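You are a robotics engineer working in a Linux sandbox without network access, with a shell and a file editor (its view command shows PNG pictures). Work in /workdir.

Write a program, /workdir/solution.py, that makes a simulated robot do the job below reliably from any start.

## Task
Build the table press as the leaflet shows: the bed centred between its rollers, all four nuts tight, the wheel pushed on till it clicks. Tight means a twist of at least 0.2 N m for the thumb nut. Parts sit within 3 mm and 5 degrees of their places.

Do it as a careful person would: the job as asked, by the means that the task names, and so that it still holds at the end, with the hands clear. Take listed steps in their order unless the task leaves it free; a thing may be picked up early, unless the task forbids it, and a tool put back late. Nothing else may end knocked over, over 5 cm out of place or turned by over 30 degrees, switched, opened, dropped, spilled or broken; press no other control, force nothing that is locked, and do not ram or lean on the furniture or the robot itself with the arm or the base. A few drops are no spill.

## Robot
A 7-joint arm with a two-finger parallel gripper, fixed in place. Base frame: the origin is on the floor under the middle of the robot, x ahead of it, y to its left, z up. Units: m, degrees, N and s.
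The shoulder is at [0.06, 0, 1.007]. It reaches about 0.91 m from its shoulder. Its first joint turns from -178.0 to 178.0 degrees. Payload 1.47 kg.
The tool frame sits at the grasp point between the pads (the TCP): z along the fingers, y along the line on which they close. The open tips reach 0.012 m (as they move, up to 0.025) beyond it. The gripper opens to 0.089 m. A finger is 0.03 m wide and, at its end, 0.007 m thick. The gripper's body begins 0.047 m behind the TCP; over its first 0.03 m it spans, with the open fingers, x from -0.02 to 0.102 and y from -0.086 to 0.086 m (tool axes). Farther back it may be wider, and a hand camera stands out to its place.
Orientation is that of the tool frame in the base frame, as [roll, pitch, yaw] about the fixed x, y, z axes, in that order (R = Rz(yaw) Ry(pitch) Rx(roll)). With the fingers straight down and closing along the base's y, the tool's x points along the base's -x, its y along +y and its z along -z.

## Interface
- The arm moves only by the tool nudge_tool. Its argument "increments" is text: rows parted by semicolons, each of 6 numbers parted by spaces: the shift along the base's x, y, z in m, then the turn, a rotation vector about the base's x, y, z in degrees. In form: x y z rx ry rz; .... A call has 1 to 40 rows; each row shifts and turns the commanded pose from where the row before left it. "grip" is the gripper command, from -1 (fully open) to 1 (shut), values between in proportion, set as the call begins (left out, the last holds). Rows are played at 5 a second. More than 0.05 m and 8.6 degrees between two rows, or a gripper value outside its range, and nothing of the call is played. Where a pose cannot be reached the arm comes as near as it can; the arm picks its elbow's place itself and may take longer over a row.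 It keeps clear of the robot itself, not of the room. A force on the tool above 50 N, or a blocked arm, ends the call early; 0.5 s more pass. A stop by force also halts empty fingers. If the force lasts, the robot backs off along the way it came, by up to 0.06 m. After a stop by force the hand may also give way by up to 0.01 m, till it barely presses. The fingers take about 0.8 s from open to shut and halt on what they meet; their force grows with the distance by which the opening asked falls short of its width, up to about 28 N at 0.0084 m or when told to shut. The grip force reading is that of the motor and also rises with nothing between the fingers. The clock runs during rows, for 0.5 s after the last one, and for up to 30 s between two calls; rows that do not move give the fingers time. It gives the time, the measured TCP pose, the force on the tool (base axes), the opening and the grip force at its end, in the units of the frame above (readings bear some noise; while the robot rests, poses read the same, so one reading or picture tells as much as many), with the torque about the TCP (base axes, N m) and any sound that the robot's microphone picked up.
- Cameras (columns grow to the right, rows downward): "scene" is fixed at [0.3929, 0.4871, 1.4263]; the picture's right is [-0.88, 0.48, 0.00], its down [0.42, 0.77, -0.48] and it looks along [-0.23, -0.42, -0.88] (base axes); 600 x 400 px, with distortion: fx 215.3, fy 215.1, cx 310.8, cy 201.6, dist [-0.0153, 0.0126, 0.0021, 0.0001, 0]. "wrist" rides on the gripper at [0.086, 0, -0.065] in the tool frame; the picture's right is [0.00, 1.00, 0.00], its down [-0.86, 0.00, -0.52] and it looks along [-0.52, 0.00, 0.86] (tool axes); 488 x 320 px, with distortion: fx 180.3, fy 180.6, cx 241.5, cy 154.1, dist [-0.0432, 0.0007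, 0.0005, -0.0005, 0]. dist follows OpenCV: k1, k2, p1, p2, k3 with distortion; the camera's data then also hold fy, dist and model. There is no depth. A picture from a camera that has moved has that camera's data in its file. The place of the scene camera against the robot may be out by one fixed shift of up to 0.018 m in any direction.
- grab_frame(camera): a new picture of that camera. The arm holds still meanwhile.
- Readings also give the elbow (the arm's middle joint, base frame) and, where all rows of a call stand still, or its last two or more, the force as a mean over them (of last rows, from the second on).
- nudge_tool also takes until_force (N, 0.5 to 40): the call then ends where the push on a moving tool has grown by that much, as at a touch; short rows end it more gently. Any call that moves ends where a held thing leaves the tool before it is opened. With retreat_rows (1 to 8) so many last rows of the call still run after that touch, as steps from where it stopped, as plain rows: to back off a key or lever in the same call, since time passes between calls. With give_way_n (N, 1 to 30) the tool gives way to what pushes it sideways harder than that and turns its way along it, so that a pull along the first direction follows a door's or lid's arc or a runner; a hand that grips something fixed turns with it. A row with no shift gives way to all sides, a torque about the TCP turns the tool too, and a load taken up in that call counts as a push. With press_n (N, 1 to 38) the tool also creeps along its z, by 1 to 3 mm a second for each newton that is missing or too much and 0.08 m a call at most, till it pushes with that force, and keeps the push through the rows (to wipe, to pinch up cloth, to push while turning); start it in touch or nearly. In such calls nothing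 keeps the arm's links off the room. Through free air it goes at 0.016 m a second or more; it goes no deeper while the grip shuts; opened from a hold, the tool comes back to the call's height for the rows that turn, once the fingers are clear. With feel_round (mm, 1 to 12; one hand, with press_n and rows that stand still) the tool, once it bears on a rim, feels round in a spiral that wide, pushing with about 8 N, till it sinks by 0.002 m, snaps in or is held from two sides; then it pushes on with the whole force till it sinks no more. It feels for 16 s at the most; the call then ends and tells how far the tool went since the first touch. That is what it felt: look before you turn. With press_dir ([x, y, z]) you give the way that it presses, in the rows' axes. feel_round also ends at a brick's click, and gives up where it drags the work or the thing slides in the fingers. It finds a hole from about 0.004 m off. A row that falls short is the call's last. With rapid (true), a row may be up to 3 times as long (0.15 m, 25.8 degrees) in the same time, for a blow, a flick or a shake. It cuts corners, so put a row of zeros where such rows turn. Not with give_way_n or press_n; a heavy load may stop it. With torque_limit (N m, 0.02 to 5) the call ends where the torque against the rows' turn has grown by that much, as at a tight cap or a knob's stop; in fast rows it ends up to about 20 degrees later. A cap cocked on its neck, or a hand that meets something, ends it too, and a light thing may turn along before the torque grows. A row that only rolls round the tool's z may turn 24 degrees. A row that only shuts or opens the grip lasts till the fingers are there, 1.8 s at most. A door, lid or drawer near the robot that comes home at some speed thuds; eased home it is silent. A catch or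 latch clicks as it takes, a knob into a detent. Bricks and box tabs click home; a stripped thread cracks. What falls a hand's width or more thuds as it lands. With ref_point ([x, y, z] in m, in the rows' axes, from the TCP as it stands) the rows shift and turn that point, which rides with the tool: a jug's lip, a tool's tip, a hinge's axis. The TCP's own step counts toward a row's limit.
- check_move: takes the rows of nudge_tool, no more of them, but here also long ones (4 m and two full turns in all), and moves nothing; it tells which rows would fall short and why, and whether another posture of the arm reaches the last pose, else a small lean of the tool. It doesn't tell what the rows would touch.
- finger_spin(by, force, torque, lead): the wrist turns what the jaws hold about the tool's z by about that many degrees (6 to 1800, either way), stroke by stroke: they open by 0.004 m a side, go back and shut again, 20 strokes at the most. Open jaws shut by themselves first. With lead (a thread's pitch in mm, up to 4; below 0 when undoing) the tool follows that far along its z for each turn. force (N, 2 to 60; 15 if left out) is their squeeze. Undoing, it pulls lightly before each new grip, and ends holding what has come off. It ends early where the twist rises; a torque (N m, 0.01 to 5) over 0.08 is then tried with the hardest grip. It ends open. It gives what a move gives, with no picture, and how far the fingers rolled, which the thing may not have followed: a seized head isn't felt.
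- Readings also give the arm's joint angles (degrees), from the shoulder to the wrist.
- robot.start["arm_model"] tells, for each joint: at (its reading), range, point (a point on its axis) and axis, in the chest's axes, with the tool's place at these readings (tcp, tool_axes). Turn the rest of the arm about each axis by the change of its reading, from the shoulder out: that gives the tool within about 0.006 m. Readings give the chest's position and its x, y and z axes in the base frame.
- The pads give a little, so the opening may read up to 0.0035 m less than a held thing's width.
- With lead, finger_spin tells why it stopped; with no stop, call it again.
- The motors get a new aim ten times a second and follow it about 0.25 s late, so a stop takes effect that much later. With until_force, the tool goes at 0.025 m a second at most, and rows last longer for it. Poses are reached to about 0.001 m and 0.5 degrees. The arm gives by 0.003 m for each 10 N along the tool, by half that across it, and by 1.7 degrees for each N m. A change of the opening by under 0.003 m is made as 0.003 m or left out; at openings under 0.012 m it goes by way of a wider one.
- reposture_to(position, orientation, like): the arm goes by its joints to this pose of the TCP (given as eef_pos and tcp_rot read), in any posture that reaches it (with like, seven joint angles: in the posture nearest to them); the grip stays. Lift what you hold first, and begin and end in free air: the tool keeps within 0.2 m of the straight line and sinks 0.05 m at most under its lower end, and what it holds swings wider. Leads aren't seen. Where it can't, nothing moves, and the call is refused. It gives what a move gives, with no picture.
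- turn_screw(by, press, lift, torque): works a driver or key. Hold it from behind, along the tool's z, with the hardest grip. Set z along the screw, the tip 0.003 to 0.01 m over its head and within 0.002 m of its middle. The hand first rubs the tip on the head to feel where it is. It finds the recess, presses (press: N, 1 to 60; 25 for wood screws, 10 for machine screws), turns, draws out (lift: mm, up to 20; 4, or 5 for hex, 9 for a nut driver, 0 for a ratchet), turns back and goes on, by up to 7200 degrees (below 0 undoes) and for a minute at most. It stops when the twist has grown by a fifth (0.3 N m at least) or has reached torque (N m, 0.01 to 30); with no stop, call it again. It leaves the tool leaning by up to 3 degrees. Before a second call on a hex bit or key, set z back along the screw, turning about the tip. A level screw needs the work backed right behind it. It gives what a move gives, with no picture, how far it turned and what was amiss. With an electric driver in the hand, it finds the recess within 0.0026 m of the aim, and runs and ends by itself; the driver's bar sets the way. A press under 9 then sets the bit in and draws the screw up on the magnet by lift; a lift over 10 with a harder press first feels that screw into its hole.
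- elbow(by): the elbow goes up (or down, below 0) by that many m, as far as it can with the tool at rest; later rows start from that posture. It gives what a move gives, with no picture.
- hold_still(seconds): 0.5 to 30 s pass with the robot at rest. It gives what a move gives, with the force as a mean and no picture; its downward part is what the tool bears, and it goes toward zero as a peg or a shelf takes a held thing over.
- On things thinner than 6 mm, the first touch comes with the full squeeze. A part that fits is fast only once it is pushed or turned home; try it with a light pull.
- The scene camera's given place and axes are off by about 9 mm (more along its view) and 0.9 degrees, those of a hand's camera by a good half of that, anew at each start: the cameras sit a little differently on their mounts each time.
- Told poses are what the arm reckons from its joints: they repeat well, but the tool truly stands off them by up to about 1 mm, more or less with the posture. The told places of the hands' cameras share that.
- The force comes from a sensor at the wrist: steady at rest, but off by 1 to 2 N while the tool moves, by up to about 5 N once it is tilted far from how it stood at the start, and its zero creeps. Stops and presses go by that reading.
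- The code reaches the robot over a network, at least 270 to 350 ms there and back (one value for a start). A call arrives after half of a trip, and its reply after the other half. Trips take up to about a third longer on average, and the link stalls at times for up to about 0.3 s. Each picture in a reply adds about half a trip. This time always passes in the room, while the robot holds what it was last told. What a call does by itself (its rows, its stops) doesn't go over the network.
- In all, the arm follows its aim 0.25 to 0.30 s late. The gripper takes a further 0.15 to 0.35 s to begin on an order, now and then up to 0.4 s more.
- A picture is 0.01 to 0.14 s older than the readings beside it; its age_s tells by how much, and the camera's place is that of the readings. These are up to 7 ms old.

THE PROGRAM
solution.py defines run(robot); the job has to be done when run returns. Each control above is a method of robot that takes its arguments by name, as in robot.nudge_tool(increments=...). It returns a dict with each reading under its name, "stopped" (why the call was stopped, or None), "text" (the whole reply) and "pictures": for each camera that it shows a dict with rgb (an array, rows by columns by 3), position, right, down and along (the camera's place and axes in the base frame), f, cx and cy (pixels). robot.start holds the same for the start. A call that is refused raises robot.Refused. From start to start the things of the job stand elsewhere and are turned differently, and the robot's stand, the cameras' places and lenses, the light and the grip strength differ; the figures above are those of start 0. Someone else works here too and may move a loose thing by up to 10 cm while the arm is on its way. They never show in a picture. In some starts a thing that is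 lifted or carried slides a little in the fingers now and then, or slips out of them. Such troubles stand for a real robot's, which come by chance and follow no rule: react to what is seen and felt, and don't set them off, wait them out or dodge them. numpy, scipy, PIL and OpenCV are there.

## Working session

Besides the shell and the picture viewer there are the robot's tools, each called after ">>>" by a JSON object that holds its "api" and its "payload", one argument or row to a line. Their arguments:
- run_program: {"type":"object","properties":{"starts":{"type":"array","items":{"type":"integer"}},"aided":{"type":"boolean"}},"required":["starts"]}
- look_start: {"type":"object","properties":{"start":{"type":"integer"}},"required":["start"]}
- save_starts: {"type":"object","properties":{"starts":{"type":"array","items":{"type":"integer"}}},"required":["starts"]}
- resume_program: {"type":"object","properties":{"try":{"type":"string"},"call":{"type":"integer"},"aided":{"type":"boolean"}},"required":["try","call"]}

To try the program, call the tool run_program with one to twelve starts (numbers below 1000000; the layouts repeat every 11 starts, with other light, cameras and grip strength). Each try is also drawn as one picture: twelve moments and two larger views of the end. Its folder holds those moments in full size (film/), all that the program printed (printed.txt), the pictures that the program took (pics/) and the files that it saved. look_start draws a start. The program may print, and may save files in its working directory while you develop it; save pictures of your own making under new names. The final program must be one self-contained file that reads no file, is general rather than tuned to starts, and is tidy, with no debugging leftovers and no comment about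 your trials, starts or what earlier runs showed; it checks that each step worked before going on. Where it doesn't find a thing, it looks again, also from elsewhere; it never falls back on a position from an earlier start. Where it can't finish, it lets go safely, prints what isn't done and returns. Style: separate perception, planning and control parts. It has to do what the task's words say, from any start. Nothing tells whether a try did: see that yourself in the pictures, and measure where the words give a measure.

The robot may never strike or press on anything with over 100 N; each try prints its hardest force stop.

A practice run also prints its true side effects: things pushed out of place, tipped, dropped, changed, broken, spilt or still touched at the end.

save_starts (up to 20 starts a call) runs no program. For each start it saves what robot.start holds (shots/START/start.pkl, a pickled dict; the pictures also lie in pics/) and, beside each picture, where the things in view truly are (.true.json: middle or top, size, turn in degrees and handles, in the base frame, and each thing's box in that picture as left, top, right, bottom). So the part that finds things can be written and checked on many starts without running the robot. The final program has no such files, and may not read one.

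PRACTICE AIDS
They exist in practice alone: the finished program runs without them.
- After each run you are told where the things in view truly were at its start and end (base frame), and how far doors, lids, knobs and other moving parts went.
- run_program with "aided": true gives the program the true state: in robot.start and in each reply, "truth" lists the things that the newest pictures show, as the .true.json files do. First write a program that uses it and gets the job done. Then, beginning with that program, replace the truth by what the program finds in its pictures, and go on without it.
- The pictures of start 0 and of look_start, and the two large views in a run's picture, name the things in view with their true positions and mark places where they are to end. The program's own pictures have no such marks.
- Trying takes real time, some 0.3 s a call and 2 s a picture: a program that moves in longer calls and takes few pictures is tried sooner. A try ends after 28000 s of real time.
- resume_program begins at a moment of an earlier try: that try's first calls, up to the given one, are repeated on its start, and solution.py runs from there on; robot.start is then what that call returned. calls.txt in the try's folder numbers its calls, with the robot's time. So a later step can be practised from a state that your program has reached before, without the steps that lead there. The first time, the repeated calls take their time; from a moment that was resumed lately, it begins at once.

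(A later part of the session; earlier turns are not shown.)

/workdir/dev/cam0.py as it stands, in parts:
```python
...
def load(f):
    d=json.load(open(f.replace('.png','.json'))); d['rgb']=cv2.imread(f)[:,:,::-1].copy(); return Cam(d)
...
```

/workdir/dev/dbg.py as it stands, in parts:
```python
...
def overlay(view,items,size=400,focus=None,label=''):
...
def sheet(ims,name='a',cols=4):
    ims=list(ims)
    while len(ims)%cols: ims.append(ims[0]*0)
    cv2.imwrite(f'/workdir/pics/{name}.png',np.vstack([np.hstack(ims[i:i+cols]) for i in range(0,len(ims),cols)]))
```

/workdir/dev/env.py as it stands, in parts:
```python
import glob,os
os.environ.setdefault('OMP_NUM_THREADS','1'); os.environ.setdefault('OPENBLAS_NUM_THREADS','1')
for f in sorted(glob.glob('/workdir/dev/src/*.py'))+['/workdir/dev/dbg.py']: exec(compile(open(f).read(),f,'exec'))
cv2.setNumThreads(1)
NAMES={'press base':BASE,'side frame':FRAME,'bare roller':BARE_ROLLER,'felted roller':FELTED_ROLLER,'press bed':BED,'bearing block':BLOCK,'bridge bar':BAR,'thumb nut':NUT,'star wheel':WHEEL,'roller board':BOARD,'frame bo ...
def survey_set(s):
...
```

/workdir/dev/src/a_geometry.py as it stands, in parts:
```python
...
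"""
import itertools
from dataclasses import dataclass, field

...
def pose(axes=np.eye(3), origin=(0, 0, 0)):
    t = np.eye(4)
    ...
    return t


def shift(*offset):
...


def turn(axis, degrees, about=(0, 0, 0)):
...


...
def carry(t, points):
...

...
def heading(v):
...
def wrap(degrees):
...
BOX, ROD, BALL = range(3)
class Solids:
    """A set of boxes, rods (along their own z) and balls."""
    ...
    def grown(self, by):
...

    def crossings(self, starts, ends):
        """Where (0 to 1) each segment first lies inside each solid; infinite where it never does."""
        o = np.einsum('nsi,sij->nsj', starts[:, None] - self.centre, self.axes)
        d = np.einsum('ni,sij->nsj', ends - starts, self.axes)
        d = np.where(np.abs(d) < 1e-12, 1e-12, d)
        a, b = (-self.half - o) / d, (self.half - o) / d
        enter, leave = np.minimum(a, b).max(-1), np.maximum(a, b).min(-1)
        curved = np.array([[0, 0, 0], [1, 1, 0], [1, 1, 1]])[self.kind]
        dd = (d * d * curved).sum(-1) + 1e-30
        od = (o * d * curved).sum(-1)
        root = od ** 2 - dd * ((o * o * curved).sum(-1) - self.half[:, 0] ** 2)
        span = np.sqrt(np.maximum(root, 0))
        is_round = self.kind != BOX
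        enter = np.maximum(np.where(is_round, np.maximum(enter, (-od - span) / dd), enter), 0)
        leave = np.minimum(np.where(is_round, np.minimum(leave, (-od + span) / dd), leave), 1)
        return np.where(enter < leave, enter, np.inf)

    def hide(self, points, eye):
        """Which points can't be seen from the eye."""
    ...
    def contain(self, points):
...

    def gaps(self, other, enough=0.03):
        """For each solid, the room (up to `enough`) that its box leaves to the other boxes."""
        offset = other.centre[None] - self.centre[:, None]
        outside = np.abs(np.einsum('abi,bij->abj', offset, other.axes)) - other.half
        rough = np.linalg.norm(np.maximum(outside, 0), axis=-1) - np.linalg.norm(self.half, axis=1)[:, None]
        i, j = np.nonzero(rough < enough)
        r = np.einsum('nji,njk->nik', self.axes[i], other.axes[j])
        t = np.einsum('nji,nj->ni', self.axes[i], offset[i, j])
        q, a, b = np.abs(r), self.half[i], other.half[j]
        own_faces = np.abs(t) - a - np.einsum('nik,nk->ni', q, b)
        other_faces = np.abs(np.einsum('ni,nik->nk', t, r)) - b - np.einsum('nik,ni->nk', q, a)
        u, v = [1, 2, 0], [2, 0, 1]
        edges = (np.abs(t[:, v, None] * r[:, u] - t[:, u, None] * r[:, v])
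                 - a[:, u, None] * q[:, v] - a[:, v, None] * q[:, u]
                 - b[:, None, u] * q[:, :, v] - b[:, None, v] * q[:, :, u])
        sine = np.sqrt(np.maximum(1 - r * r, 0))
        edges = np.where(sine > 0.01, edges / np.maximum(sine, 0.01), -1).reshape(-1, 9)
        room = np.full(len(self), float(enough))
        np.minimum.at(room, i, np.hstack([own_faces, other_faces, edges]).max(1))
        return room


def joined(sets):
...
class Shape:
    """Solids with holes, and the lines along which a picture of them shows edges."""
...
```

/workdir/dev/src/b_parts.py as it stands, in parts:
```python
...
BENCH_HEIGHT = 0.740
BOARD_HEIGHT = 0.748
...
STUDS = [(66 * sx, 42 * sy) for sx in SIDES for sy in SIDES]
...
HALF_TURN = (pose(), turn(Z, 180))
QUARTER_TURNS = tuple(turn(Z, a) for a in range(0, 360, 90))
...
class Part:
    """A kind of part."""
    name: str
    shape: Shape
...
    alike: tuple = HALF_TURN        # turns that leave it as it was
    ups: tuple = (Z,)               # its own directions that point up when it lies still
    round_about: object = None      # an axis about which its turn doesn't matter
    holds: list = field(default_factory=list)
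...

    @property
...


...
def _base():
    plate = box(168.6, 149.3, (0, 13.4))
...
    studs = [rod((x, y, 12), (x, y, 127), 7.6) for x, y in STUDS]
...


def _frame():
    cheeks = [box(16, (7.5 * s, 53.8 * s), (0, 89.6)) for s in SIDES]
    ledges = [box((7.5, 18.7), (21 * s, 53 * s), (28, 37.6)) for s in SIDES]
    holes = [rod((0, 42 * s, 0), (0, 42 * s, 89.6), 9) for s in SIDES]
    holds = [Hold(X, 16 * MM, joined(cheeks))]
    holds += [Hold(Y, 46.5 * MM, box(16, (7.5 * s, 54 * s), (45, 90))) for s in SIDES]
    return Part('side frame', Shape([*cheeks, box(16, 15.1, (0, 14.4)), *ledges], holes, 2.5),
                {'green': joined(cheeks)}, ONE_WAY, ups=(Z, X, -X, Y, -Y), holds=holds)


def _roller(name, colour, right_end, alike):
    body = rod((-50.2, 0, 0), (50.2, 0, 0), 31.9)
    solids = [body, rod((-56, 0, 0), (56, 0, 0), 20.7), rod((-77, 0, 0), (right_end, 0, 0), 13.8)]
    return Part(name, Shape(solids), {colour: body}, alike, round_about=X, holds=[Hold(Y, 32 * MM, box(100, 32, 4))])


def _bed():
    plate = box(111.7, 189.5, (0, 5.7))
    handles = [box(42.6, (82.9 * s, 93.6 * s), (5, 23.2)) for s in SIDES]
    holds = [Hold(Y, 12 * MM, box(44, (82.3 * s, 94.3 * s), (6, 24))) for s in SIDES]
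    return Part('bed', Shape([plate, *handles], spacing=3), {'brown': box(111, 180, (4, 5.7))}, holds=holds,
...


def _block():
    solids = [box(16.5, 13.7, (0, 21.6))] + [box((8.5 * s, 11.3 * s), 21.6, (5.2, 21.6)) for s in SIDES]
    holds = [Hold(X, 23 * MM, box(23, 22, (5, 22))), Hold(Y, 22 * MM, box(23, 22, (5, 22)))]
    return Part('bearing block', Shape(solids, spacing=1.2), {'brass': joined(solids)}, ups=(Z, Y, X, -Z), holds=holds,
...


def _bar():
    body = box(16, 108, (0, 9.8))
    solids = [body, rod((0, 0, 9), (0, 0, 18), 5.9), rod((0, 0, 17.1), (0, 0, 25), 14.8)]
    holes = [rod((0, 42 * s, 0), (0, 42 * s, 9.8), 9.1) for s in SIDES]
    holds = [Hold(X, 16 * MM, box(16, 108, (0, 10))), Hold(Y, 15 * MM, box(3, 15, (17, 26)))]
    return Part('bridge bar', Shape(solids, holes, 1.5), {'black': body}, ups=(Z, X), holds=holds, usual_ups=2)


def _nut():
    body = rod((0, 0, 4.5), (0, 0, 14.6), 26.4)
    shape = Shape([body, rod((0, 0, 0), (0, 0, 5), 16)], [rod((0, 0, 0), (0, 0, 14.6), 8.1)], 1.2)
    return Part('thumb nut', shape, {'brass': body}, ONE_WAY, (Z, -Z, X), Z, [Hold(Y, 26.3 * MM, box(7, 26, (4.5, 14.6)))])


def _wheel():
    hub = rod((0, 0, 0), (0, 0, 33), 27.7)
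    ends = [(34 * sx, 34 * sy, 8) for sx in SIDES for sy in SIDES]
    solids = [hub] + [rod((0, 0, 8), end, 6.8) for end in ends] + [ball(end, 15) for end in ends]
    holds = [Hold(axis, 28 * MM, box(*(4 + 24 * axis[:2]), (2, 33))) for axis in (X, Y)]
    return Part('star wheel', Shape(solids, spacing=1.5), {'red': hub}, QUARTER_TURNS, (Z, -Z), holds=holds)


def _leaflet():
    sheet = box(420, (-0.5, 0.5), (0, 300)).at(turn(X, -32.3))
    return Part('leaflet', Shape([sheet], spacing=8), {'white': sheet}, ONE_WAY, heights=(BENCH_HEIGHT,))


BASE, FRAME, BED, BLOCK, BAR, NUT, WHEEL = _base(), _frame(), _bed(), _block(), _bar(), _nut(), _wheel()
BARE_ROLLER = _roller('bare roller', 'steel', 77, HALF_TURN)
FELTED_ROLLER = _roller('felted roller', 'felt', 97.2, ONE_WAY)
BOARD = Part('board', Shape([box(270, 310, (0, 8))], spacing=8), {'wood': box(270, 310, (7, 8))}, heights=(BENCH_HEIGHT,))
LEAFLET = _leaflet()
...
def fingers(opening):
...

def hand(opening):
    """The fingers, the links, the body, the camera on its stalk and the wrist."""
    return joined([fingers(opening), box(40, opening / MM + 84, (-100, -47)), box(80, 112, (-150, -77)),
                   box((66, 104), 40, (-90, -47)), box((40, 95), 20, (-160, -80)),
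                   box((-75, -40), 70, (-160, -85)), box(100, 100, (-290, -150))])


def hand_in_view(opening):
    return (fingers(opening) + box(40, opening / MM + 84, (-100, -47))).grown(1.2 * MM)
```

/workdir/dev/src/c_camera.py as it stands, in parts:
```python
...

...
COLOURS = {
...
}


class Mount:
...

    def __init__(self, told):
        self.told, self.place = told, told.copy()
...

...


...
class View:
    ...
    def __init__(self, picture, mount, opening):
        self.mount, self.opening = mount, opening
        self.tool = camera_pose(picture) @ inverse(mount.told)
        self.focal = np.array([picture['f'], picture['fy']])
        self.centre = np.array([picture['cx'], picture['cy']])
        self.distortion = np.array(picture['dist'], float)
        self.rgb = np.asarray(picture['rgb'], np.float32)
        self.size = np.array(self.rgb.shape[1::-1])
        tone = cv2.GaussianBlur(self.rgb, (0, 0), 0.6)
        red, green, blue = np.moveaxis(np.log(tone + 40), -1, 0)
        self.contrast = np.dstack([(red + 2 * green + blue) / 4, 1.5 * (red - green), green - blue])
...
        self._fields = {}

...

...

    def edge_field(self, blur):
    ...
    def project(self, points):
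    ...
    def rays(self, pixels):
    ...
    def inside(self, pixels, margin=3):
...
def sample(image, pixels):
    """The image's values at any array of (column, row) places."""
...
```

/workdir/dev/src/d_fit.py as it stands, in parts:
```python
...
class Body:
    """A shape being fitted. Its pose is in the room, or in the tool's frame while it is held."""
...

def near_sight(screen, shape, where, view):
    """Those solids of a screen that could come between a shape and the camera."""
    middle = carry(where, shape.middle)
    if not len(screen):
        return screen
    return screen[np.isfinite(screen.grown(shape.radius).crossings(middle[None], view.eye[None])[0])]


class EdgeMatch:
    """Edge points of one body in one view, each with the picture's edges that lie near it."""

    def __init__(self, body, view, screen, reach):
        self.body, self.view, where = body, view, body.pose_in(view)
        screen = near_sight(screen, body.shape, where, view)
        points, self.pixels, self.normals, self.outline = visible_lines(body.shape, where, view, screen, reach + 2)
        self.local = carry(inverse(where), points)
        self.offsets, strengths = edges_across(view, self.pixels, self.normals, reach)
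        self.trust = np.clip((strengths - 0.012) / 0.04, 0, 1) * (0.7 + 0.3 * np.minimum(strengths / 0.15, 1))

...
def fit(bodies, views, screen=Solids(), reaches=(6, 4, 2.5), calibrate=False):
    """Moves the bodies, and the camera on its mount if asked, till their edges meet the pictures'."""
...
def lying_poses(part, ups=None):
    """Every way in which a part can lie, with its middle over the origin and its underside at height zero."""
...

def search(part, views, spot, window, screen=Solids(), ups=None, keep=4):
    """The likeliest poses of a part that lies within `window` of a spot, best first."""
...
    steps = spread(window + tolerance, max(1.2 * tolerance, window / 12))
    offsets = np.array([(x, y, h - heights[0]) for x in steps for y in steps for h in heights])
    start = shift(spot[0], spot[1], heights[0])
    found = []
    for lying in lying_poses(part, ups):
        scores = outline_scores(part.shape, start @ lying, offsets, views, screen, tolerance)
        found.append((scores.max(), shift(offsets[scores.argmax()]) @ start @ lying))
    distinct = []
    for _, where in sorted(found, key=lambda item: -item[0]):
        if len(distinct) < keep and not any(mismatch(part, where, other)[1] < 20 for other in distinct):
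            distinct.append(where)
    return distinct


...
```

View /workdir/pics/a.png

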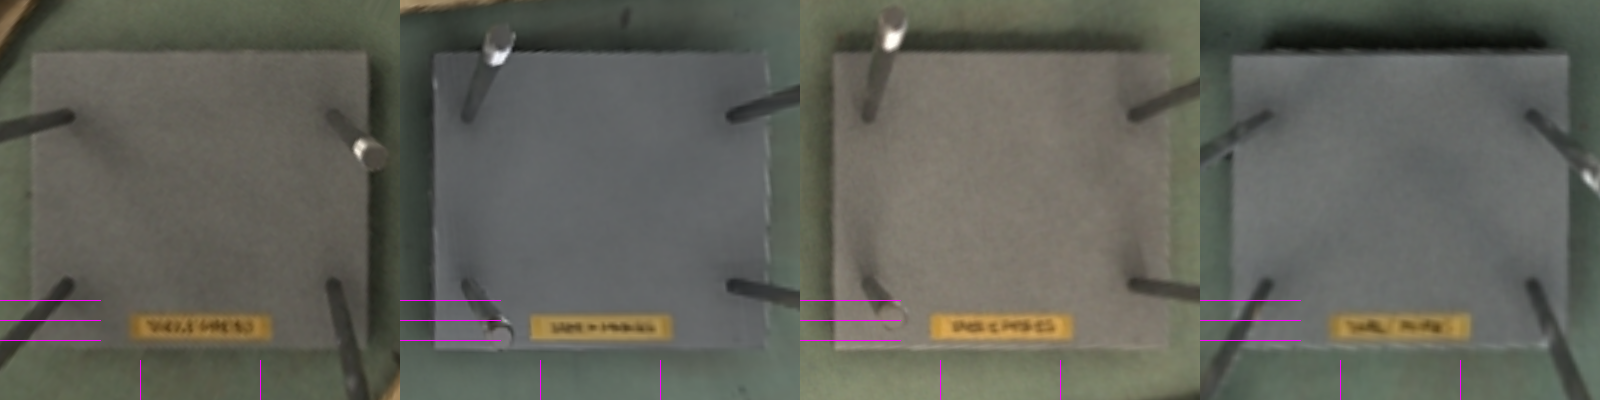

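```bash
cd /workdir/dev && python3 - <<'E'
s=open('src/b_parts.py').read()
s=s.replace('''    colour: str
    swatch: Solids                  # where it has that colour
''','''    swatches: dict                  # its colours, the chief one first, and where it shows them
''')
s=s.replace('''    holds: list = field(default_factory=list)

''','''    holds: list = field(default_factory=list)
    heights: tuple = (BENCH_HEIGHT, BOARD_HEIGHT)   # at which its underside may lie

    @property
    def colour(self):
        return next(iter(self.swatches))

''',1)
s=s.replace("label = box(62, (-68.5, -55.5), (13.3, 13.8))","label = box(70, (-70, -57.5), (13.3, 13.8))")
s=s.replace("""    return Part('base', Shape([plate, label, *studs], spacing=3), 'grey', box(120, 100, (12, 13.4)), alike=(pose(),))""",
"""    swatches = {'grey': box(168, 149, (12, 13.4)), 'label': label}
    return Part('base', Shape([plate, label, *studs], spacing=3), swatches, ONE_WAY, heights=(BENCH_HEIGHT,))""")
s=s.replace("HALF_TURN = (pose()","ONE_WAY = (pose(),)\nHALF_TURN = (pose()")
s=s.replace("""holes, 2.5), 'green', joined(cheeks),
                alike=(pose(),), ups""","""holes, 2.5),
                {'green': joined(cheeks)}, ONE_WAY, ups""")
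s=s.replace("Shape(solids), colour, body, alike,","Shape(solids), {colour: body}, alike,")
s=s.replace("""spacing=3), 'brown', box(100, 150, (4, 5.7)), holds=holds)""","""spacing=3), {'brown': box(111, 180, (4, 5.7))}, holds=holds,
                heights=(BENCH_HEIGHT, BOARD_HEIGHT, BOARD_HEIGHT + 12 * MM))""")
s=s.replace("'brass', joined(solids), ups","{'brass': joined(solids)}, ups")
s=s.replace("'black', body, ups","{'black': body}, ups")
s=s.replace("'brass', body, (pose(),), (Z","{'brass': body}, ONE_WAY, (Z")
s=s.replace("'red', hub, QUARTER","{'red': hub}, QUARTER")
s=s.replace("'white', sheet, (pose(),))","{'white': sheet}, ONE_WAY, heights=(BENCH_HEIGHT,))")
s=s.replace("97.2, (pose(),))","97.2, ONE_WAY)")
s=s.replace("'wood', box(260, 300, (7, 8)))","{'wood': box(270, 310, (7, 8))}, heights=(BENCH_HEIGHT,))")
open('src/b_parts.py','w').write(s)

s=open('src/c_camera.py').read()
s=s.replace('''class Mount:
    """The wrist camera's place on the hand: as told, and as calibrated."""

    def __init__(self, told):
        self.told, self.place = told, told.copy()
''','''# A colour is a range of brightness and a stretch of tints (log red/green, log green/blue) with a tolerance.
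COLOURS = {
    'grey': ((-0.3, 0.4), (-0.04, -0.07), (-0.03, -0.055), 0.03),
    'black': ((-3.0, -0.45), (-0.03, -0.07), (0.02, -0.01), 0.045),
    'steel': ((-0.3, 1.5), (-0.04, -0.09), (0.02, 0.03), 0.035),
    'felt': ((0.35, 1.5), (0.01, 0.025), (0.04, 0.08), 0.03),
    'white': ((0.25, 1.5), (0.0, -0.02), (0.01, 0.01), 0.04),
    'wood': ((-0.6, 0.8), (0.12, 0.19), (0.16, 0.26), 0.05),
    'label': ((-0.8, 0.9), (0.06, 0.12), (0.3, 0.8), 0.07),
    'brown': ((-0.8, 0.7), (0.09, -0.04), (0.4, 0.12), 0.04),
    'brass': ((-1.3, 1.0), (0.16, 0.5), (0.27, 0.95), 0.08),
    'green': ((-1.3, 0.6), (-0.42, 0.22), (-0.62, 0.32), 0.08),
    'red': ((-1.2, 0.6), (0.75, 0.08), (1.15, 0.18), 0.14),
}


class Mount:
    """The wrist camera: its place on the hand, as told and as calibrated, and its white balance."""

    def __init__(self, told):
        self.told, self.place = told, told.copy()
        self.neutral = np.zeros(3)

    def balance(self, views):
        """Takes the middling brightness and the tint of the brightest things as neutral."""
        tones = np.concatenate([view.tones[:view.size[1] // 2:3, ::3].reshape(-1, 3) for view in views])
        low, middle, high, top = np.percentile(tones[:, 0], [0, 55, 95, 99.5])
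        self.neutral = np.median(tones[(tones[:, 0] > high) & (tones[:, 0] < top)], axis=0)
        self.neutral[0] = middle
''')
s=s.replace('''        self._fields = {}
''','''        red, green, blue = np.moveaxis(np.log(tone + 8), -1, 0)
        self.tones = np.dstack([(red + green + blue) / 3, red - green, green - blue])
        self._fields = {}

    def likeness(self, colour, pixels):
        """How well (0 to 1) some pixels match a colour."""
        (dark, bright), start, end, tolerance = COLOURS[colour]
        tones = sample(self.tones, pixels) - self.mount.neutral
        tint, stretch = tones[..., 1:] - start, np.subtract(end, start)
        off = tint - np.clip(tint @ stretch / (stretch @ stretch), 0, 1)[..., None] * stretch
        shade = tones[..., 0] - np.clip(tones[..., 0], dark, bright)
        return np.exp(-0.5 * ((off * off).sum(-1) / tolerance ** 2 + (shade / 0.12) ** 2))

    def past_hand(self, pixels):
        """Which pixels lie in the picture and look past the fingers."""
        if 'hand' not in self._fields:
            grid = np.stack(np.meshgrid(*(np.arange(0, n + 4, 4) for n in self.size)), -1)
            hand_there = hand_in_view(self.opening).grown(2 * MM).at(self.tool)
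            hidden = hand_there.hide(self.eye + 0.3 * self.rays(grid), self.eye)
            self._fields['hand'] = hidden.reshape(grid.shape[:2]).astype(np.float32)
        return self.inside(pixels) & (sample(self._fields['hand'], pixels / 4) < 0.1)
''')
open('src/c_camera.py','w').write(s)

s=open('src/d_fit.py').read()
s=s.replace("ups=None, heights=(BENCH_HEIGHT, BOARD_HEIGHT), keep=4):","ups=None, keep=4):")
s=s.replace("    tolerance = max(0.055 * part.shape.radius, 1.2 * MM)\n","    tolerance, heights = max(0.055 * part.shape.radius, 1.2 * MM), part.heights\n")
open('src/d_fit.py','w').write(s)
E
cat > src/e_find.py <<'E'


# ---- finding parts by colour ----

CELL = 0.004


@dataclass(eq=False)
class Thing:
    """A part in the room."""
    part: Part
    pose: np.ndarray
    score: float = 0.0

    @property
    def solids(self):
        return self.part.shape.solids.at(self.pose)

    @property
    def middle(self):
        return carry(self.pose, self.part.shape.middle)


def solids_of(things):
    return joined(thing.solids for thing in things)


def grid_round(spot, radius):
    steps = np.arange(-radius, radius + CELL, CELL)
    return np.stack(np.meshgrid(spot[0] + steps, spot[1] + steps), -1)


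def colour_map(views, colour, cells, screen):
    """For places in the room, how far the views that show them agree on a colour."""
    total, count = np.zeros(len(cells)), np.zeros(len(cells))
    for view in views:
        pixels = view.project(cells)
        seen = np.flatnonzero(view.past_hand(pixels))
        seen = seen[~screen.hide(cells[seen], view.eye)]
        total[seen] += view.likeness(colour, pixels[seen])
        count[seen] += 1
    return total / (count + 0.3)


def colour_spots(part, views, spot, radius, known, ups):
    """Places near a spot where a patch of the part's colour has the part's size, best first."""
    grid = grid_round(spot, radius + part.shape.radius)
    screen = solids_of(thing for thing in known if thing.part is LEAFLET)
    taken = solids_of(thing for thing in known if thing.part not in (BOARD, LEAFLET)).grown(2 * MM)
    best = np.zeros(grid.shape[:2], np.float32)
    for up in ups:
        swatches = [part.swatches[part.colour].at(lying) for lying in lying_poses(part, [up])[::2]]
        level = swatches[0].centre[:, 2].mean()
        cells = np.c_[grid.reshape(-1, 2), np.full(best.size, np.mean(part.heights) + level)]
        agreed = colour_map(views, part.colour, cells, screen)
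        some = np.flatnonzero(agreed > 0.05)
        agreed[some[taken.contain(cells[some])]] = 0
        near = grid_round((0, 0), CELL * round(part.shape.radius / CELL + 4))
        flat = np.c_[near.reshape(-1, 2), np.full(near[..., 0].size, level)]
        for swatch in swatches:
            inner, gap, rim = (swatch.grown(by * MM).contain(flat) for by in (1, 5, 12))
            kernel = (inner / inner.sum() - (rim & ~gap) / (rim & ~gap).sum()).reshape(near.shape[:2])
            best = np.maximum(best, cv2.filter2D(agreed.reshape(best.shape).astype(np.float32), -1, kernel))
    best[np.linalg.norm(grid - spot[:2], axis=-1) > radius] = 0
    spots = []
    while len(spots) < 12 and best.max() > 0.12:
        spots.append((grid.reshape(-1, 2)[best.argmax()], float(best.max())))
        best[np.linalg.norm(grid - spots[-1][0], axis=-1) < max(0.02, 0.7 * part.shape.radius)] = 0
    return spots


def colour_share(part, where, views, screen):
    """How well (0 to 1) the views show the part's colours where it would have them."""
    inner = np.array(list(itertools.product((-0.55, 0, 0.55), repeat=3)))
    shares = []
    for colour, swatch in part.swatches.items():
        there = swatch.at(where)
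        points = (there.centre[:, None] + (inner * there.half[:, None]) @ np.swapaxes(there.axes, 1, 2)).reshape(-1, 3)
        values = []
        for view in views:
            pixels = view.project(points)
            seen = view.past_hand(pixels) & ~screen.hide(points, view.eye)
            values.extend(view.likeness(colour, pixels[seen]))
        shares.append(np.sum(values) / (len(values) + 2))
    return float(np.mean(shares))


def views_of(point, views, screen, most=4):
    """The nearest views that show a point."""
    point = np.reshape(point, (1, 3))
    good = [view for view in views if view.past_hand(view.project(point))[0] and not screen.hide(point, view.eye)[0]]
    return sorted(good, key=lambda view: np.linalg.norm(view.eye - point))[:most]


def best_match(part, views, spot, window, screen, ups=None, keep=3):
    """The part at the pose near a spot that best explains the views' edges and colours."""
    found = [Thing(part, shift(spot[0], spot[1], BENCH_HEIGHT))]
    for guess in search(part, views, spot, window, screen, ups, keep):
        body, = fit([Body(part.shape, guess)], views, screen, (4, 2.5))
        found.append(Thing(part, body.pose, body.support * np.sqrt(colour_share(part, body.pose, views, screen))))
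    return max(found, key=lambda thing: thing.score)


def find(parts, count, views, spot, radius, known, any_way_up=False):
    """Up to `count` things, each one of some kinds of part of the same colour, within a radius of a spot."""
    usual = {part: part.ups if any_way_up else part.ups[:part.usual_ups] for part in parts}
    screen = solids_of(thing for thing in known if thing.part is not BOARD)
    found = []
    for place, likeness in colour_spots(parts[0], views, spot, radius, known, usual[parts[0]])[:count + 3]:
        if len(found) >= count and likeness < 0.5 * found[count - 1].score:
            break
        middle = np.r_[place, parts[0].heights[-1] + 0.01]
        near = views_of(middle, views, solids_of(thing for thing in known if thing.part is LEAFLET))
        if near:
            window = max(0.01, 0.3 * parts[0].shape.radius)
            thing = max((best_match(part, near, place, window, screen, usual[part]) for part in parts),
                        key=lambda match: match.score)
            found = sorted([*found, thing], key=lambda match: -match.score)
            found = [a for k, a in enumerate(found) if a.score > 0.2 and not any(
                np.linalg.norm(a.middle - b.middle) < 0.7 * a.part.shape.radius for b in found[:k])]
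    return found[:count]
E
python3 - <<'E'
s=open('/workdir/dev/src/b_parts.py').read()
s=s.replace("""    holds: list = field(default_factory=list)
    heights""","""    holds: list = field(default_factory=list)
    usual_ups: int = 1              # how many of the ups need no fall to come about
    heights""")
s=s.replace("ups=(Z, Y, X, -Z), holds=holds)","ups=(Z, Y, X, -Z), holds=holds,\n                usual_ups=4)")
s=s.replace("ups=(Z, X), holds=holds)","ups=(Z, X), holds=holds, usual_ups=2)")
open('/workdir/dev/src/b_parts.py','w').write(s)
E
cat > t4.py <<'E'
exec(open('/workdir/dev/env.py').read())
for s in map(int,sys.argv[1:]):
    m,V,th=survey_set(s); V=V[1:10]; m.balance(V); t0=time.time()
    K=[]; c=np.array([0.4,0.4]); line=[]
    for parts,n in (([LEAFLET],1),([BASE],1),([BOARD],2),([BED],1),([FRAME],2),([WHEEL],1),([FELTED_ROLLER],1),([BARE_ROLLER],1),([BAR],2),([NUT,BLOCK],6)):
        t1=time.time(); f=find(parts,n,V,c,0.6,K)
        if parts[0] is BASE and f:
            b=Body(BASE.shape,pose(turn(Z,heading(f[0].pose[:3,0]))[:3,:3],[*f[0].pose[:2,3],0.74]),(10,10,0.3,0.3,0.3,5)); fit([b],V,reaches=(6,4,3),calibrate=True); f[0].pose=b.pose
        K+=f
        if len(f)<n: line.append(f'MISSING {parts[0].name} {n-len(f)}')
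        for x in f:
            t=min(th,key=lambda t:np.linalg.norm(np.array(t['centre'])-x.middle)+0.03*(NAMES[t['name']] is not x.part)); e=np.linalg.norm((np.array(t['centre'])-x.middle)[:2])*1e3
            bad=NAMES[t['name']] is not x.part or e>6
            if x.part is BASE and abs(wrap(heading(x.pose[:3,0])-t['yaw']))>5: bad=True
            line.append('%s%s %.2f/%.0f'%('**' if bad else '',x.part.name.split()[-1][:5],x.score,e))
    print(s,m.neutral.round(2),'%.0fs'%(time.time()-t0),' | '.join(line))
E
(python3 t4.py 0 1 2 3 4 5 > /tmp/l1.txt 2>&1 &  python3 t4.py 6 7 8 9 10 > /tmp/l2.txt 2>&1; wait; cat /tmp/l1.txt /tmp/l2.txt)
```

```text
0 [4.63 0.07 0.14] 47s **leafl 0.55/11 | base 0.41/3 | board 0.85/3 | board 0.56/2 | bed 0.73/2 | frame 0.73/2 | frame 0.69/2 | wheel 0.70/3 | rolle 0.69/3 | rolle 0.54/3 | bar 0.66/2 | **bar 0.35/464 | nut 0.84/4 | nut 0.83/3 | nut 0.82/4 | nut 0.80/3 | **nut 0.50/381 | block 0.47/2
1 [4.63 0.07 0.09] 54s **leafl 0.32/197 | base 0.45/0 | board 0.85/0 | board 0.55/1 | bed 0.72/1 | frame 0.59/1 | frame 0.54/1 | wheel 0.59/2 | rolle 0.59/1 | rolle 0.52/0 | bar 0.55/1 | bar 0.51/1 | nut 0.79/0 | nut 0.78/1 | nut 0.77/1 | nut 0.77/1 | block 0.50/4 | block 0.43/1
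2 [4.66 0.04 0.08] 53s **leafl 0.53/10 | base 0.39/1 | board 0.81/1 | board 0.57/2 | bed 0.74/1 | frame 0.66/2 | frame 0.59/1 | wheel 0.54/2 | rolle 0.59/1 | rolle 0.49/2 | bar 0.50/1 | bar 0.49/1 | nut 0.81/2 | nut 0.79/2 | nut 0.75/2 | nut 0.74/1 | **nut 0.43/2 | **nut 0.34/2
3 [4.64 0.07 0.08] 52s **leafl 0.49/16 | base 0.49/1 | board 0.82/1 | board 0.55/2 | bed 0.77/1 | frame 0.62/1 | frame 0.61/1 | wheel 0.63/1 | rolle 0.68/1 | rolle 0.51/1 | bar 0.60/1 | bar 0.55/1 | nut 0.84/1 | nut 0.84/1 | nut 0.82/1 | nut 0.81/1 | **block 0.55/199 | **nut 0.45/300
4 [ 4.55 -0.01  0.05] 54s **leafl 0.46/20 | base 0.52/2 | board 0.83/2 | board 0.58/1 | bed 0.75/2 | frame 0.62/1 | frame 0.55/0 | wheel 0.64/2 | rolle 0.64/2 | rolle 0.57/3 | bar 0.60/2 | bar 0.57/2 | nut 0.86/2 | nut 0.84/3 | nut 0.84/2 | nut 0.83/2 | block 0.44/3 | **nut 0.44/3
5 [4.71 0.02 0.05] 48s **leafl 0.52/16 | base 0.61/2 | board 0.84/1 | board 0.58/2 | bed 0.78/2 | frame 0.74/3 | frame 0.59/2 | wheel 0.74/1 | rolle 0.66/1 | **rolle 0.60/100 | bar 0.71/2 | bar 0.64/2 | nut 0.86/2 | nut 0.85/2 | nut 0.84/1 | nut 0.84/2 | block 0.52/2 | **block 0.49/363
6 [4.51 0.11 0.08] 48s **leafl 0.46/20 | base 0.54/2 | board 0.84/2 | board 0.62/3 | bed 0.79/3 | frame 0.72/3 | frame 0.65/3 | wheel 0.65/3 | rolle 0.43/2 | rolle 0.56/3 | bar 0.68/4 | bar 0.61/2 | nut 0.82/3 | nut 0.77/3 | nut 0.77/3 | nut 0.74/2 | block 0.51/3 | block 0.50/3
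7 [4.63 0.06 0.08] 49s **leafl 0.62/19 | base 0.47/2 | board 0.86/1 | board 0.61/2 | bed 0.66/3 | frame 0.65/2 | frame 0.51/3 | wheel 0.62/1 | rolle 0.59/2 | rolle 0.48/1 | bar 0.54/2 | bar 0.53/1 | nut 0.79/2 | nut 0.78/1 | nut 0.77/2 | nut 0.76/1 | block 0.45/1 | block 0.45/3
8 [4.63 0.01 0.04] 53s **leafl 0.29/137 | base 0.58/1 | board 0.88/1 | board 0.53/1 | bed 0.75/1 | frame 0.64/2 | frame 0.62/1 | wheel 0.73/2 | rolle 0.70/1 | rolle 0.54/2 | bar 0.71/1 | bar 0.62/1 | nut 0.87/1 | nut 0.87/1 | nut 0.84/1 | nut 0.82/1 | block 0.52/2 | **nut 0.41/2
9 [4.77 0.1  0.14] 51s **leafl 0.72/20 | base 0.40/3 | board 0.73/2 | board 0.40/4 | bed 0.55/3 | frame 0.62/4 | frame 0.57/4 | wheel 0.69/2 | rolle 0.69/2 | **rolle 0.47/382 | bar 0.56/3 | bar 0.51/3 | nut 0.82/2 | nut 0.76/2 | nut 0.70/2 | nut 0.69/1 | block 0.52/2 | **nut 0.46/3
10 [4.72 0.01 0.07] 51s **leafl 0.26/161 | base 0.53/0 | board 0.81/1 | board 0.49/1 | bed 0.77/1 | frame 0.75/0 | frame 0.75/1 | wheel 0.63/1 | **rolle 0.40/19 | rolle 0.63/2 | bar 0.61/0 | bar 0.55/0 | nut 0.82/1 | nut 0.80/1 | nut 0.77/1 | nut 0.77/1 | block 0.47/2 | block 0.40/3
```

```bash
cd /workdir/dev && python3 - <<'E'
s=open('src/b_parts.py').read()
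s=s.replace("""    sheet = box(420, (-0.5, 0.5), (0, 300)).at(turn(X, -32.3))
""","""    sheet, margin = (box(420, 1, (0, top)).at(turn(X, -32.3)) for top in (300, 30))
""").replace("{'white': sheet}","{'white': margin}")
open('src/b_parts.py','w').write(s)
s=open('src/c_camera.py').read()
s=s.replace("""COLOURS = {
""","""COLOURS = {
    'bench': ((-0.7, 0.6), (-0.14, 0.045), (-0.115, 0.06), 0.025),
""")
open('src/c_camera.py','w').write(s)
s=open('src/e_find.py').read()
a=s.index("def colour_spots"); b=s.index("def colour_share")
s=s[:a]+'''def bench_outline(views):
    """The corners of the bench top, as far as the views show it."""
    grid = grid_round((0, 0), 1.2)[::2, ::2]
    cells = np.c_[grid.reshape(-1, 2), np.full(grid[..., 0].size, BENCH_HEIGHT)]
    agreed = sum(colour_map(views, colour, cells, Solids()) for colour in ('bench', 'wood')).reshape(grid.shape[:2])
    top = cv2.morphologyEx((agreed > 0.45).astype(np.uint8), cv2.MORPH_OPEN, np.ones((3, 3)))
    _, labels = cv2.connectedComponents(cv2.dilate(top, np.ones((5, 5))))
    largest = labels == np.bincount(labels[top > 0], minlength=1).argmax()
    return cv2.convexHull(grid[largest & (top > 0)].astype(np.float32))


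@dataclass(eq=False)
class Room:
    """What has been found so far."""
    bench: np.ndarray
    things: list = field(default_factory=list)

    def all(self, *parts):
        return [thing for thing in self.things if thing.part in parts]

    def solids(self, *without):
        """Everything but some things or kinds of part."""
        return solids_of(thing for thing in self.things if thing not in without and thing.part not in without)

    def inside_edge(self, spot):
        """How far inside the bench's edge a spot lies."""
        return cv2.pointPolygonTest(self.bench, (float(spot[0]), float(spot[1])), True)


def colour_response(part, views, grid, room, up):
    """For each place of a grid, how well a patch of the part's colour there has the part's outline."""
    swatches = [part.swatches[part.colour].at(lying) for lying in lying_poses(part, [up])]
    level = swatches[0].centre[:, 2].mean()
    cells = np.c_[grid.reshape(-1, 2), np.full(grid[..., 0].size, np.mean(part.heights) + level)]
    agreed = colour_map(views, part.colour, cells, solids_of(room.all(LEAFLET))).astype(np.float32)
    some = np.flatnonzero(agreed > 0.05)
    agreed[some[room.solids(BOARD, LEAFLET).grown(2 * MM).contain(cells[some])]] = 0
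    scale = max(1, part.shape.radius / 0.08) * MM
    near = grid_round((0, 0), CELL * round((part.shape.radius + 12 * scale) / CELL))
    flat = np.c_[near.reshape(-1, 2), np.full(near[..., 0].size, level)]
    responses = []
    for swatch in swatches:
        inner, gap, rim = (swatch.grown(by * scale).contain(flat) for by in (1, 5, 12))
        kernel = inner / inner.sum() - (rim & ~gap) / (rim & ~gap).sum()
        responses.append(cv2.filter2D(agreed.reshape(grid.shape[:2]), -1, kernel.reshape(near.shape[:2])))
    return np.max(responses, axis=0)


def colour_spots(part, views, spot, radius, room, ups):
    """Likely places of a part on the bench within a radius of a spot, best first, with their likelihoods."""
    grid = grid_round(spot, radius + part.shape.radius)
    best = np.max([colour_response(part, views, grid, room, up) for up in ups], axis=0)
    best[np.linalg.norm(grid - spot[:2], axis=-1) > radius] = 0
    while best.max() > 0.1:
        place = grid.reshape(-1, 2)[best.argmax()]
        if room.inside_edge(place) > (-0.2 if part is LEAFLET else -0.015):
            yield place, float(best.max())
        best[np.linalg.norm(grid - place, axis=-1) < max(0.02, 0.4 * part.shape.radius)] = 0


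'''+s[b:s.index("def find(")]+'''def find(parts, count, views, spot, radius, room, any_way_up=False):
    """Up to `count` new things, each one of some like-coloured kinds of part, within a radius of a spot."""
    ups = {part: part.ups if any_way_up else part.ups[:part.usual_ups] for part in parts}
    first, screen, found = parts[0], room.solids(BOARD), []
    for place, likelihood in itertools.islice(colour_spots(first, views, spot, radius, room, ups[first]), count + 4):
        if len(found) >= count and likelihood < 0.6 * found[count - 1].score:
            break
        near = views_of(np.r_[place, first.heights[-1] + 0.01], views, screen[:0])
        window = max(0.01, 0.25 * first.shape.radius)
        matches = [best_match(part, near, place, window, screen, ups[part]) for part in parts if near]
        found = sorted(found + matches, key=lambda thing: -thing.score)
        found = [thing for k, thing in enumerate(found) if thing.score > 0.2 and not any(
            np.linalg.norm(thing.middle - other.middle) < 0.8 * thing.part.shape.radius for other in found[:k])]
    return found[:count]
'''
s=s.replace("views_of(np.r_[place, first.heights[-1] + 0.01], views, screen[:0])","views_of(np.r_[place, first.heights[-1] + 0.01], views, solids_of(room.all(LEAFLET)))")
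open('src/e_find.py','w').write(s)
s=open('t4.py').read()
s=s.replace("K=[];","K=Room(bench_outline(V));").replace("K+=f","K.things+=f").replace("or e>6","or e>(25 if x.part is LEAFLET else 6)")
s=s.replace("line.append('%s%s","if bad or x.score<0.4: line.append('%s%s").replace("x.part.name.split()[-1][:5]","x.part.name").replace("m.neutral.round(2)","np.round(cv2.minAreaRect(K.bench)[0]+cv2.minAreaRect(K.bench)[1],2)")
open('t4.py','w').write(s)
E
(python3 t4.py 0 1 2 3 4 5 > /tmp/l1.txt 2>&1 &  python3 t4.py 6 7 8 9 10 > /tmp/l2.txt 2>&1; wait; cat /tmp/l1.txt /tmp/l2.txt); python3 -m cProfile -s cumtime t4.py 3 | head -40 | cut -c1-130
```

```text
0 [0.49 0.46 0.65 1.26] 62s **thumb nut 0.46/251
1 [0.46 0.33 0.89 1.24] 67s **leaflet 0.63/29
2 [0.57 0.46 0.66 1.26] 63s **thumb nut 0.43/2 | **thumb nut 0.42/2
3 [0.55 0.37 0.62 1.25] 61s 
4 [0.51 0.41 0.62 1.23] 56s **thumb nut 0.46/4
5 [0.48 0.44 0.62 1.25] 58s 
6 [0.49 0.47 0.78 1.23] 56s MISSING side frame 1 | **bare roller 0.56/101
7 [0.49 0.47 0.79 1.24] 63s 
8 [0.55 0.46 0.65 1.22] 65s **leaflet 0.63/26 | **thumb nut 0.41/2
9 [0.51 0.48 0.62 1.24] 50s 
10 [0.57 0.4  0.78 1.21] 62s **felted roller 0.38/19 | **bearing block 0.45/206
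3 [0.55 0.37 0.62 1.25] 65s 
         17659651 function calls (17622247 primitive calls) in 65.533 seconds

   Ordered by: cumulative time

   ncalls  tottime  percall  cumtime  percall filename:lineno(function)
    389/1    0.004    0.000   65.534   65.534 {built-in method builtins.exec}
        1    0.002    0.002   65.534   65.534 t4.py:1(<module>)
       10    0.002    0.000   64.315    6.432 e_find.py:137(find)
       50    0.004    0.000   57.687    1.154 e_find.py:128(best_match)
       50    0.036    0.001   52.125    1.043 d_fit.py:155(search)
     2636    0.708    0.000   51.867    0.020 d_fit.py:139(outline_scores)
    10425    0.624    0.000   41.002    0.004 d_fit.py:22(visible_lines)
    23499    6.072    0.000   32.467    0.001 a_geometry.py:131(crossings)
    21711    0.124    0.000   30.545    0.001 a_geometry.py:148(hide)
    60342    0.030    0.000   20.040    0.000 einsumfunc.py:1057(einsum)
    60342   20.010    0.000   20.010    0.000 {built-in method numpy._core._multiarray_umath.c_einsum}
   404956   16.583    0.000   16.583    0.000 {method 'reduce' of 'numpy.ufunc' objects}
    10425    0.349    0.000    8.446    0.001 a_geometry.py:272(seen_lines)
       58    0.049    0.001    6.539    0.113 e_find.py:93(colour_spots)
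       11    0.016    0.001    6.365    0.579 e_find.py:74(colour_response)
   106823    0.059    0.000    6.004    0.000 {method 'sum' of 'numpy.ndarray' objects}
   106823    0.034    0.000    5.945    0.000 _methods.py:49(_sum)
      135    0.076    0.001    5.503    0.041 d_fit.py:92(fit)
    26397    0.021    0.000    4.714    0.000 {method 'max' of 'numpy.ndarray' objects}
    26397    0.011    0.000    4.693    0.000 _methods.py:41(_amax)
    23499    0.016    0.000    4.680    0.000 {method 'min' of 'numpy.ndarray' objects}
    23499    0.008    0.000    4.664    0.000 _methods.py:45(_amin)
    10434    0.040    0.000    3.772    0.000 b_parts.py:137(hand_in_view)
    33346    0.112    0.000    3.693    0.000 a_geometry.py:179(joined)
    39604    2.280    0.000    3.651    0.000 c_camera.py:99(project)
    10425    0.630    0.000    3.388    0.000 a_geometry.py:243(lines)
      977    0.018    0.000    3.102    0.003 d_fit.py:51(__init__)
    10434    0.056    0.000    3.004    0.000 b_parts.py:123(fingers)
    93939    0.575    0.000    2.578    0.000 a_geometry.py:184(box)
     1091    0.015    0.000    2.441    0.002 a_geometry.py:154(contain)
    93906    0.089    0.000    2.389    0.000 b_parts.py:126(<genexpr>)
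       13    0.104    0.008    2.097    0.161 e_find.py:33(colour_map)
      349    2.088    0.006    2.088    0.006 {filter2D}
    14025    0.100    0.000    1.925    0.000 c_camera.py:119(sample)
```

```bash
cd /workdir/dev && python3 - <<'E'
s=open('src/a_geometry.py').read()
a=s.index("    def crossings("); b=s.index("    def gaps(")
s=s[:a]+'''    def cross(self, starts, ends):
        """Which segments (rows) pass through which solids (columns)."""
        ways, centres = ends - starts, self.centre.T
        ahead = ways @ centres - (ways * starts).sum(1)[:, None]
        length = (ways * ways).sum(1)[:, None] + 1e-30
        share = np.clip(ahead / length, 0, 1)
        apart = (starts * starts).sum(1)[:, None] - 2 * starts @ centres + (centres * centres).sum(0)
        crossed = apart - share * (2 * ahead - share * length) < (self.half * self.half).sum(1)
        i, j = np.nonzero(crossed)
        axes, half, kind = self.axes[j], self.half[j].T, self.kind[j]
        o, d = (np.einsum('ni,nij->jn', v, axes) for v in (starts[i] - self.centre[j], ways[i]))
        d = np.where(np.abs(d) < 1e-12, 1e-12, d)
        a, b = (-half - o) / d, (half - o) / d
        enter, leave = np.minimum(a, b).max(0, initial=0), np.maximum(a, b).min(0, initial=1)
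        curved = np.array([kind != BOX, kind != BOX, kind == BALL])
        dd, od, oo = ((u * v * curved).sum(0) for u, v in ((d, d), (o, d), (o, o)))
        span = np.sqrt(np.maximum(od ** 2 - dd * (oo - half[0] ** 2), 0))
        within = np.maximum(enter * dd, -od - span) < np.minimum(leave * dd, -od + span)
        crossed[i, j] = np.where(kind == BOX, enter < leave, within)
        return crossed

    def hide(self, points, eye):
        """Which points can't be seen from the eye."""
        return self.cross(points, eye).any(1)

    def contain(self, points):
        return self.cross(points, points + 1e-7).any(1)

'''+s[b:]
s=s.replace("import itertools\n","import functools\nimport itertools\n")
open('src/a_geometry.py','w').write(s)
s=open('src/b_parts.py').read()
s=s.replace("def hand(opening)","@functools.lru_cache(None)\ndef hand(opening)").replace("def hand_in_view","@functools.lru_cache(None)\ndef hand_in_view")
open('src/b_parts.py','w').write(s)
s=open('src/d_fit.py').read()
a=s.index("def near_sight"); b=s.index("class EdgeMatch")
s=s[:a]+s[b:]
s=s.replace("        screen = near_sight(screen, body.shape, where, view)\n","")
open('src/d_fit.py','w').write(s)
s=open('src/e_find.py').read()
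s=s.replace("""    agreed = sum(colour_map(views, colour, cells, Solids()) for colour in ('bench', 'wood')).reshape(grid.shape[:2])
    top = cv2.morphologyEx((agreed > 0.45)""","""    agreed = colour_map(views, 'bench', cells, Solids()).reshape(grid.shape[:2])
    top = cv2.morphologyEx((agreed > 0.3)""").replace("np.ones((5, 5))","np.ones((9, 9))")
open('src/e_find.py','w').write(s)
s=open('t4.py').read()
s=s.replace("25 if x.part","35 if x.part")
s+='''
    ims=[]
    for x in K.things:
        t=min(th,key=lambda t:np.linalg.norm(np.array(t['centre'])-x.middle)); e=np.linalg.norm((np.array(t['centre'])-x.middle)[:2])*1e3
        if e>6 and x.part is not LEAFLET:
            vs=views_of(x.middle,V,Solids(),2)+views_of(np.array(t['centre']),V,Solids(),2)
            ims+=[overlay(v,[(x.part.shape,x.pose)],300,focus=v.project(np.array([x.middle+d for d in 0.06*np.array([X,-X,Y,-Y])])),label=f'{s} {x.part.name}') for v in vs[:2]]
    pickle.dump(ims,open(f'/tmp/ims{s}.pkl','wb'))
'''
open('t4.py','w').write(s)
E
cat > ims.py <<'E'
exec(open('/workdir/dev/env.py').read())
ims=sum([pickle.load(open(f,'rb')) for f in sorted(glob.glob('/tmp/ims*.pkl'))],[]); print(len(ims))
if ims: sheet(ims[:20])
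E
(python3 t4.py 0 1 2 3 4 5 > /tmp/l1.txt 2>&1 &  python3 t4.py 6 7 8 9 10 > /tmp/l2.txt 2>&1; wait; cat /tmp/l1.txt /tmp/l2.txt); python3 ims.py
```

```text
0 [0.54 0.52 0.82 1.26] 30s **thumb nut 0.52/381
1 [0.53 0.43 0.8  1.22] 34s 
2 [0.58 0.47 0.68 1.25] 35s **thumb nut 0.43/2 | **thumb nut 0.42/2
3 [0.57 0.39 0.67 1.24] 34s **thumb nut 0.44/300
4 [0.53 0.43 0.66 1.24] 30s **thumb nut 0.46/4
5 [0.52 0.49 0.75 1.23] 31s 
6 [0.46 0.43 0.71 1.32] 28s **bare roller 0.56/101 | **thumb nut 0.45/241
7 [0.49 0.47 0.79 1.24] 32s 
8 [0.58 0.5  0.75 1.22] 33s **thumb nut 0.49/229
9 [0.51 0.48 0.62 1.24] 29s 
10 [0.57 0.4  0.79 1.22] 32s **felted roller 0.38/19 | **bearing block 0.45/206
14
```

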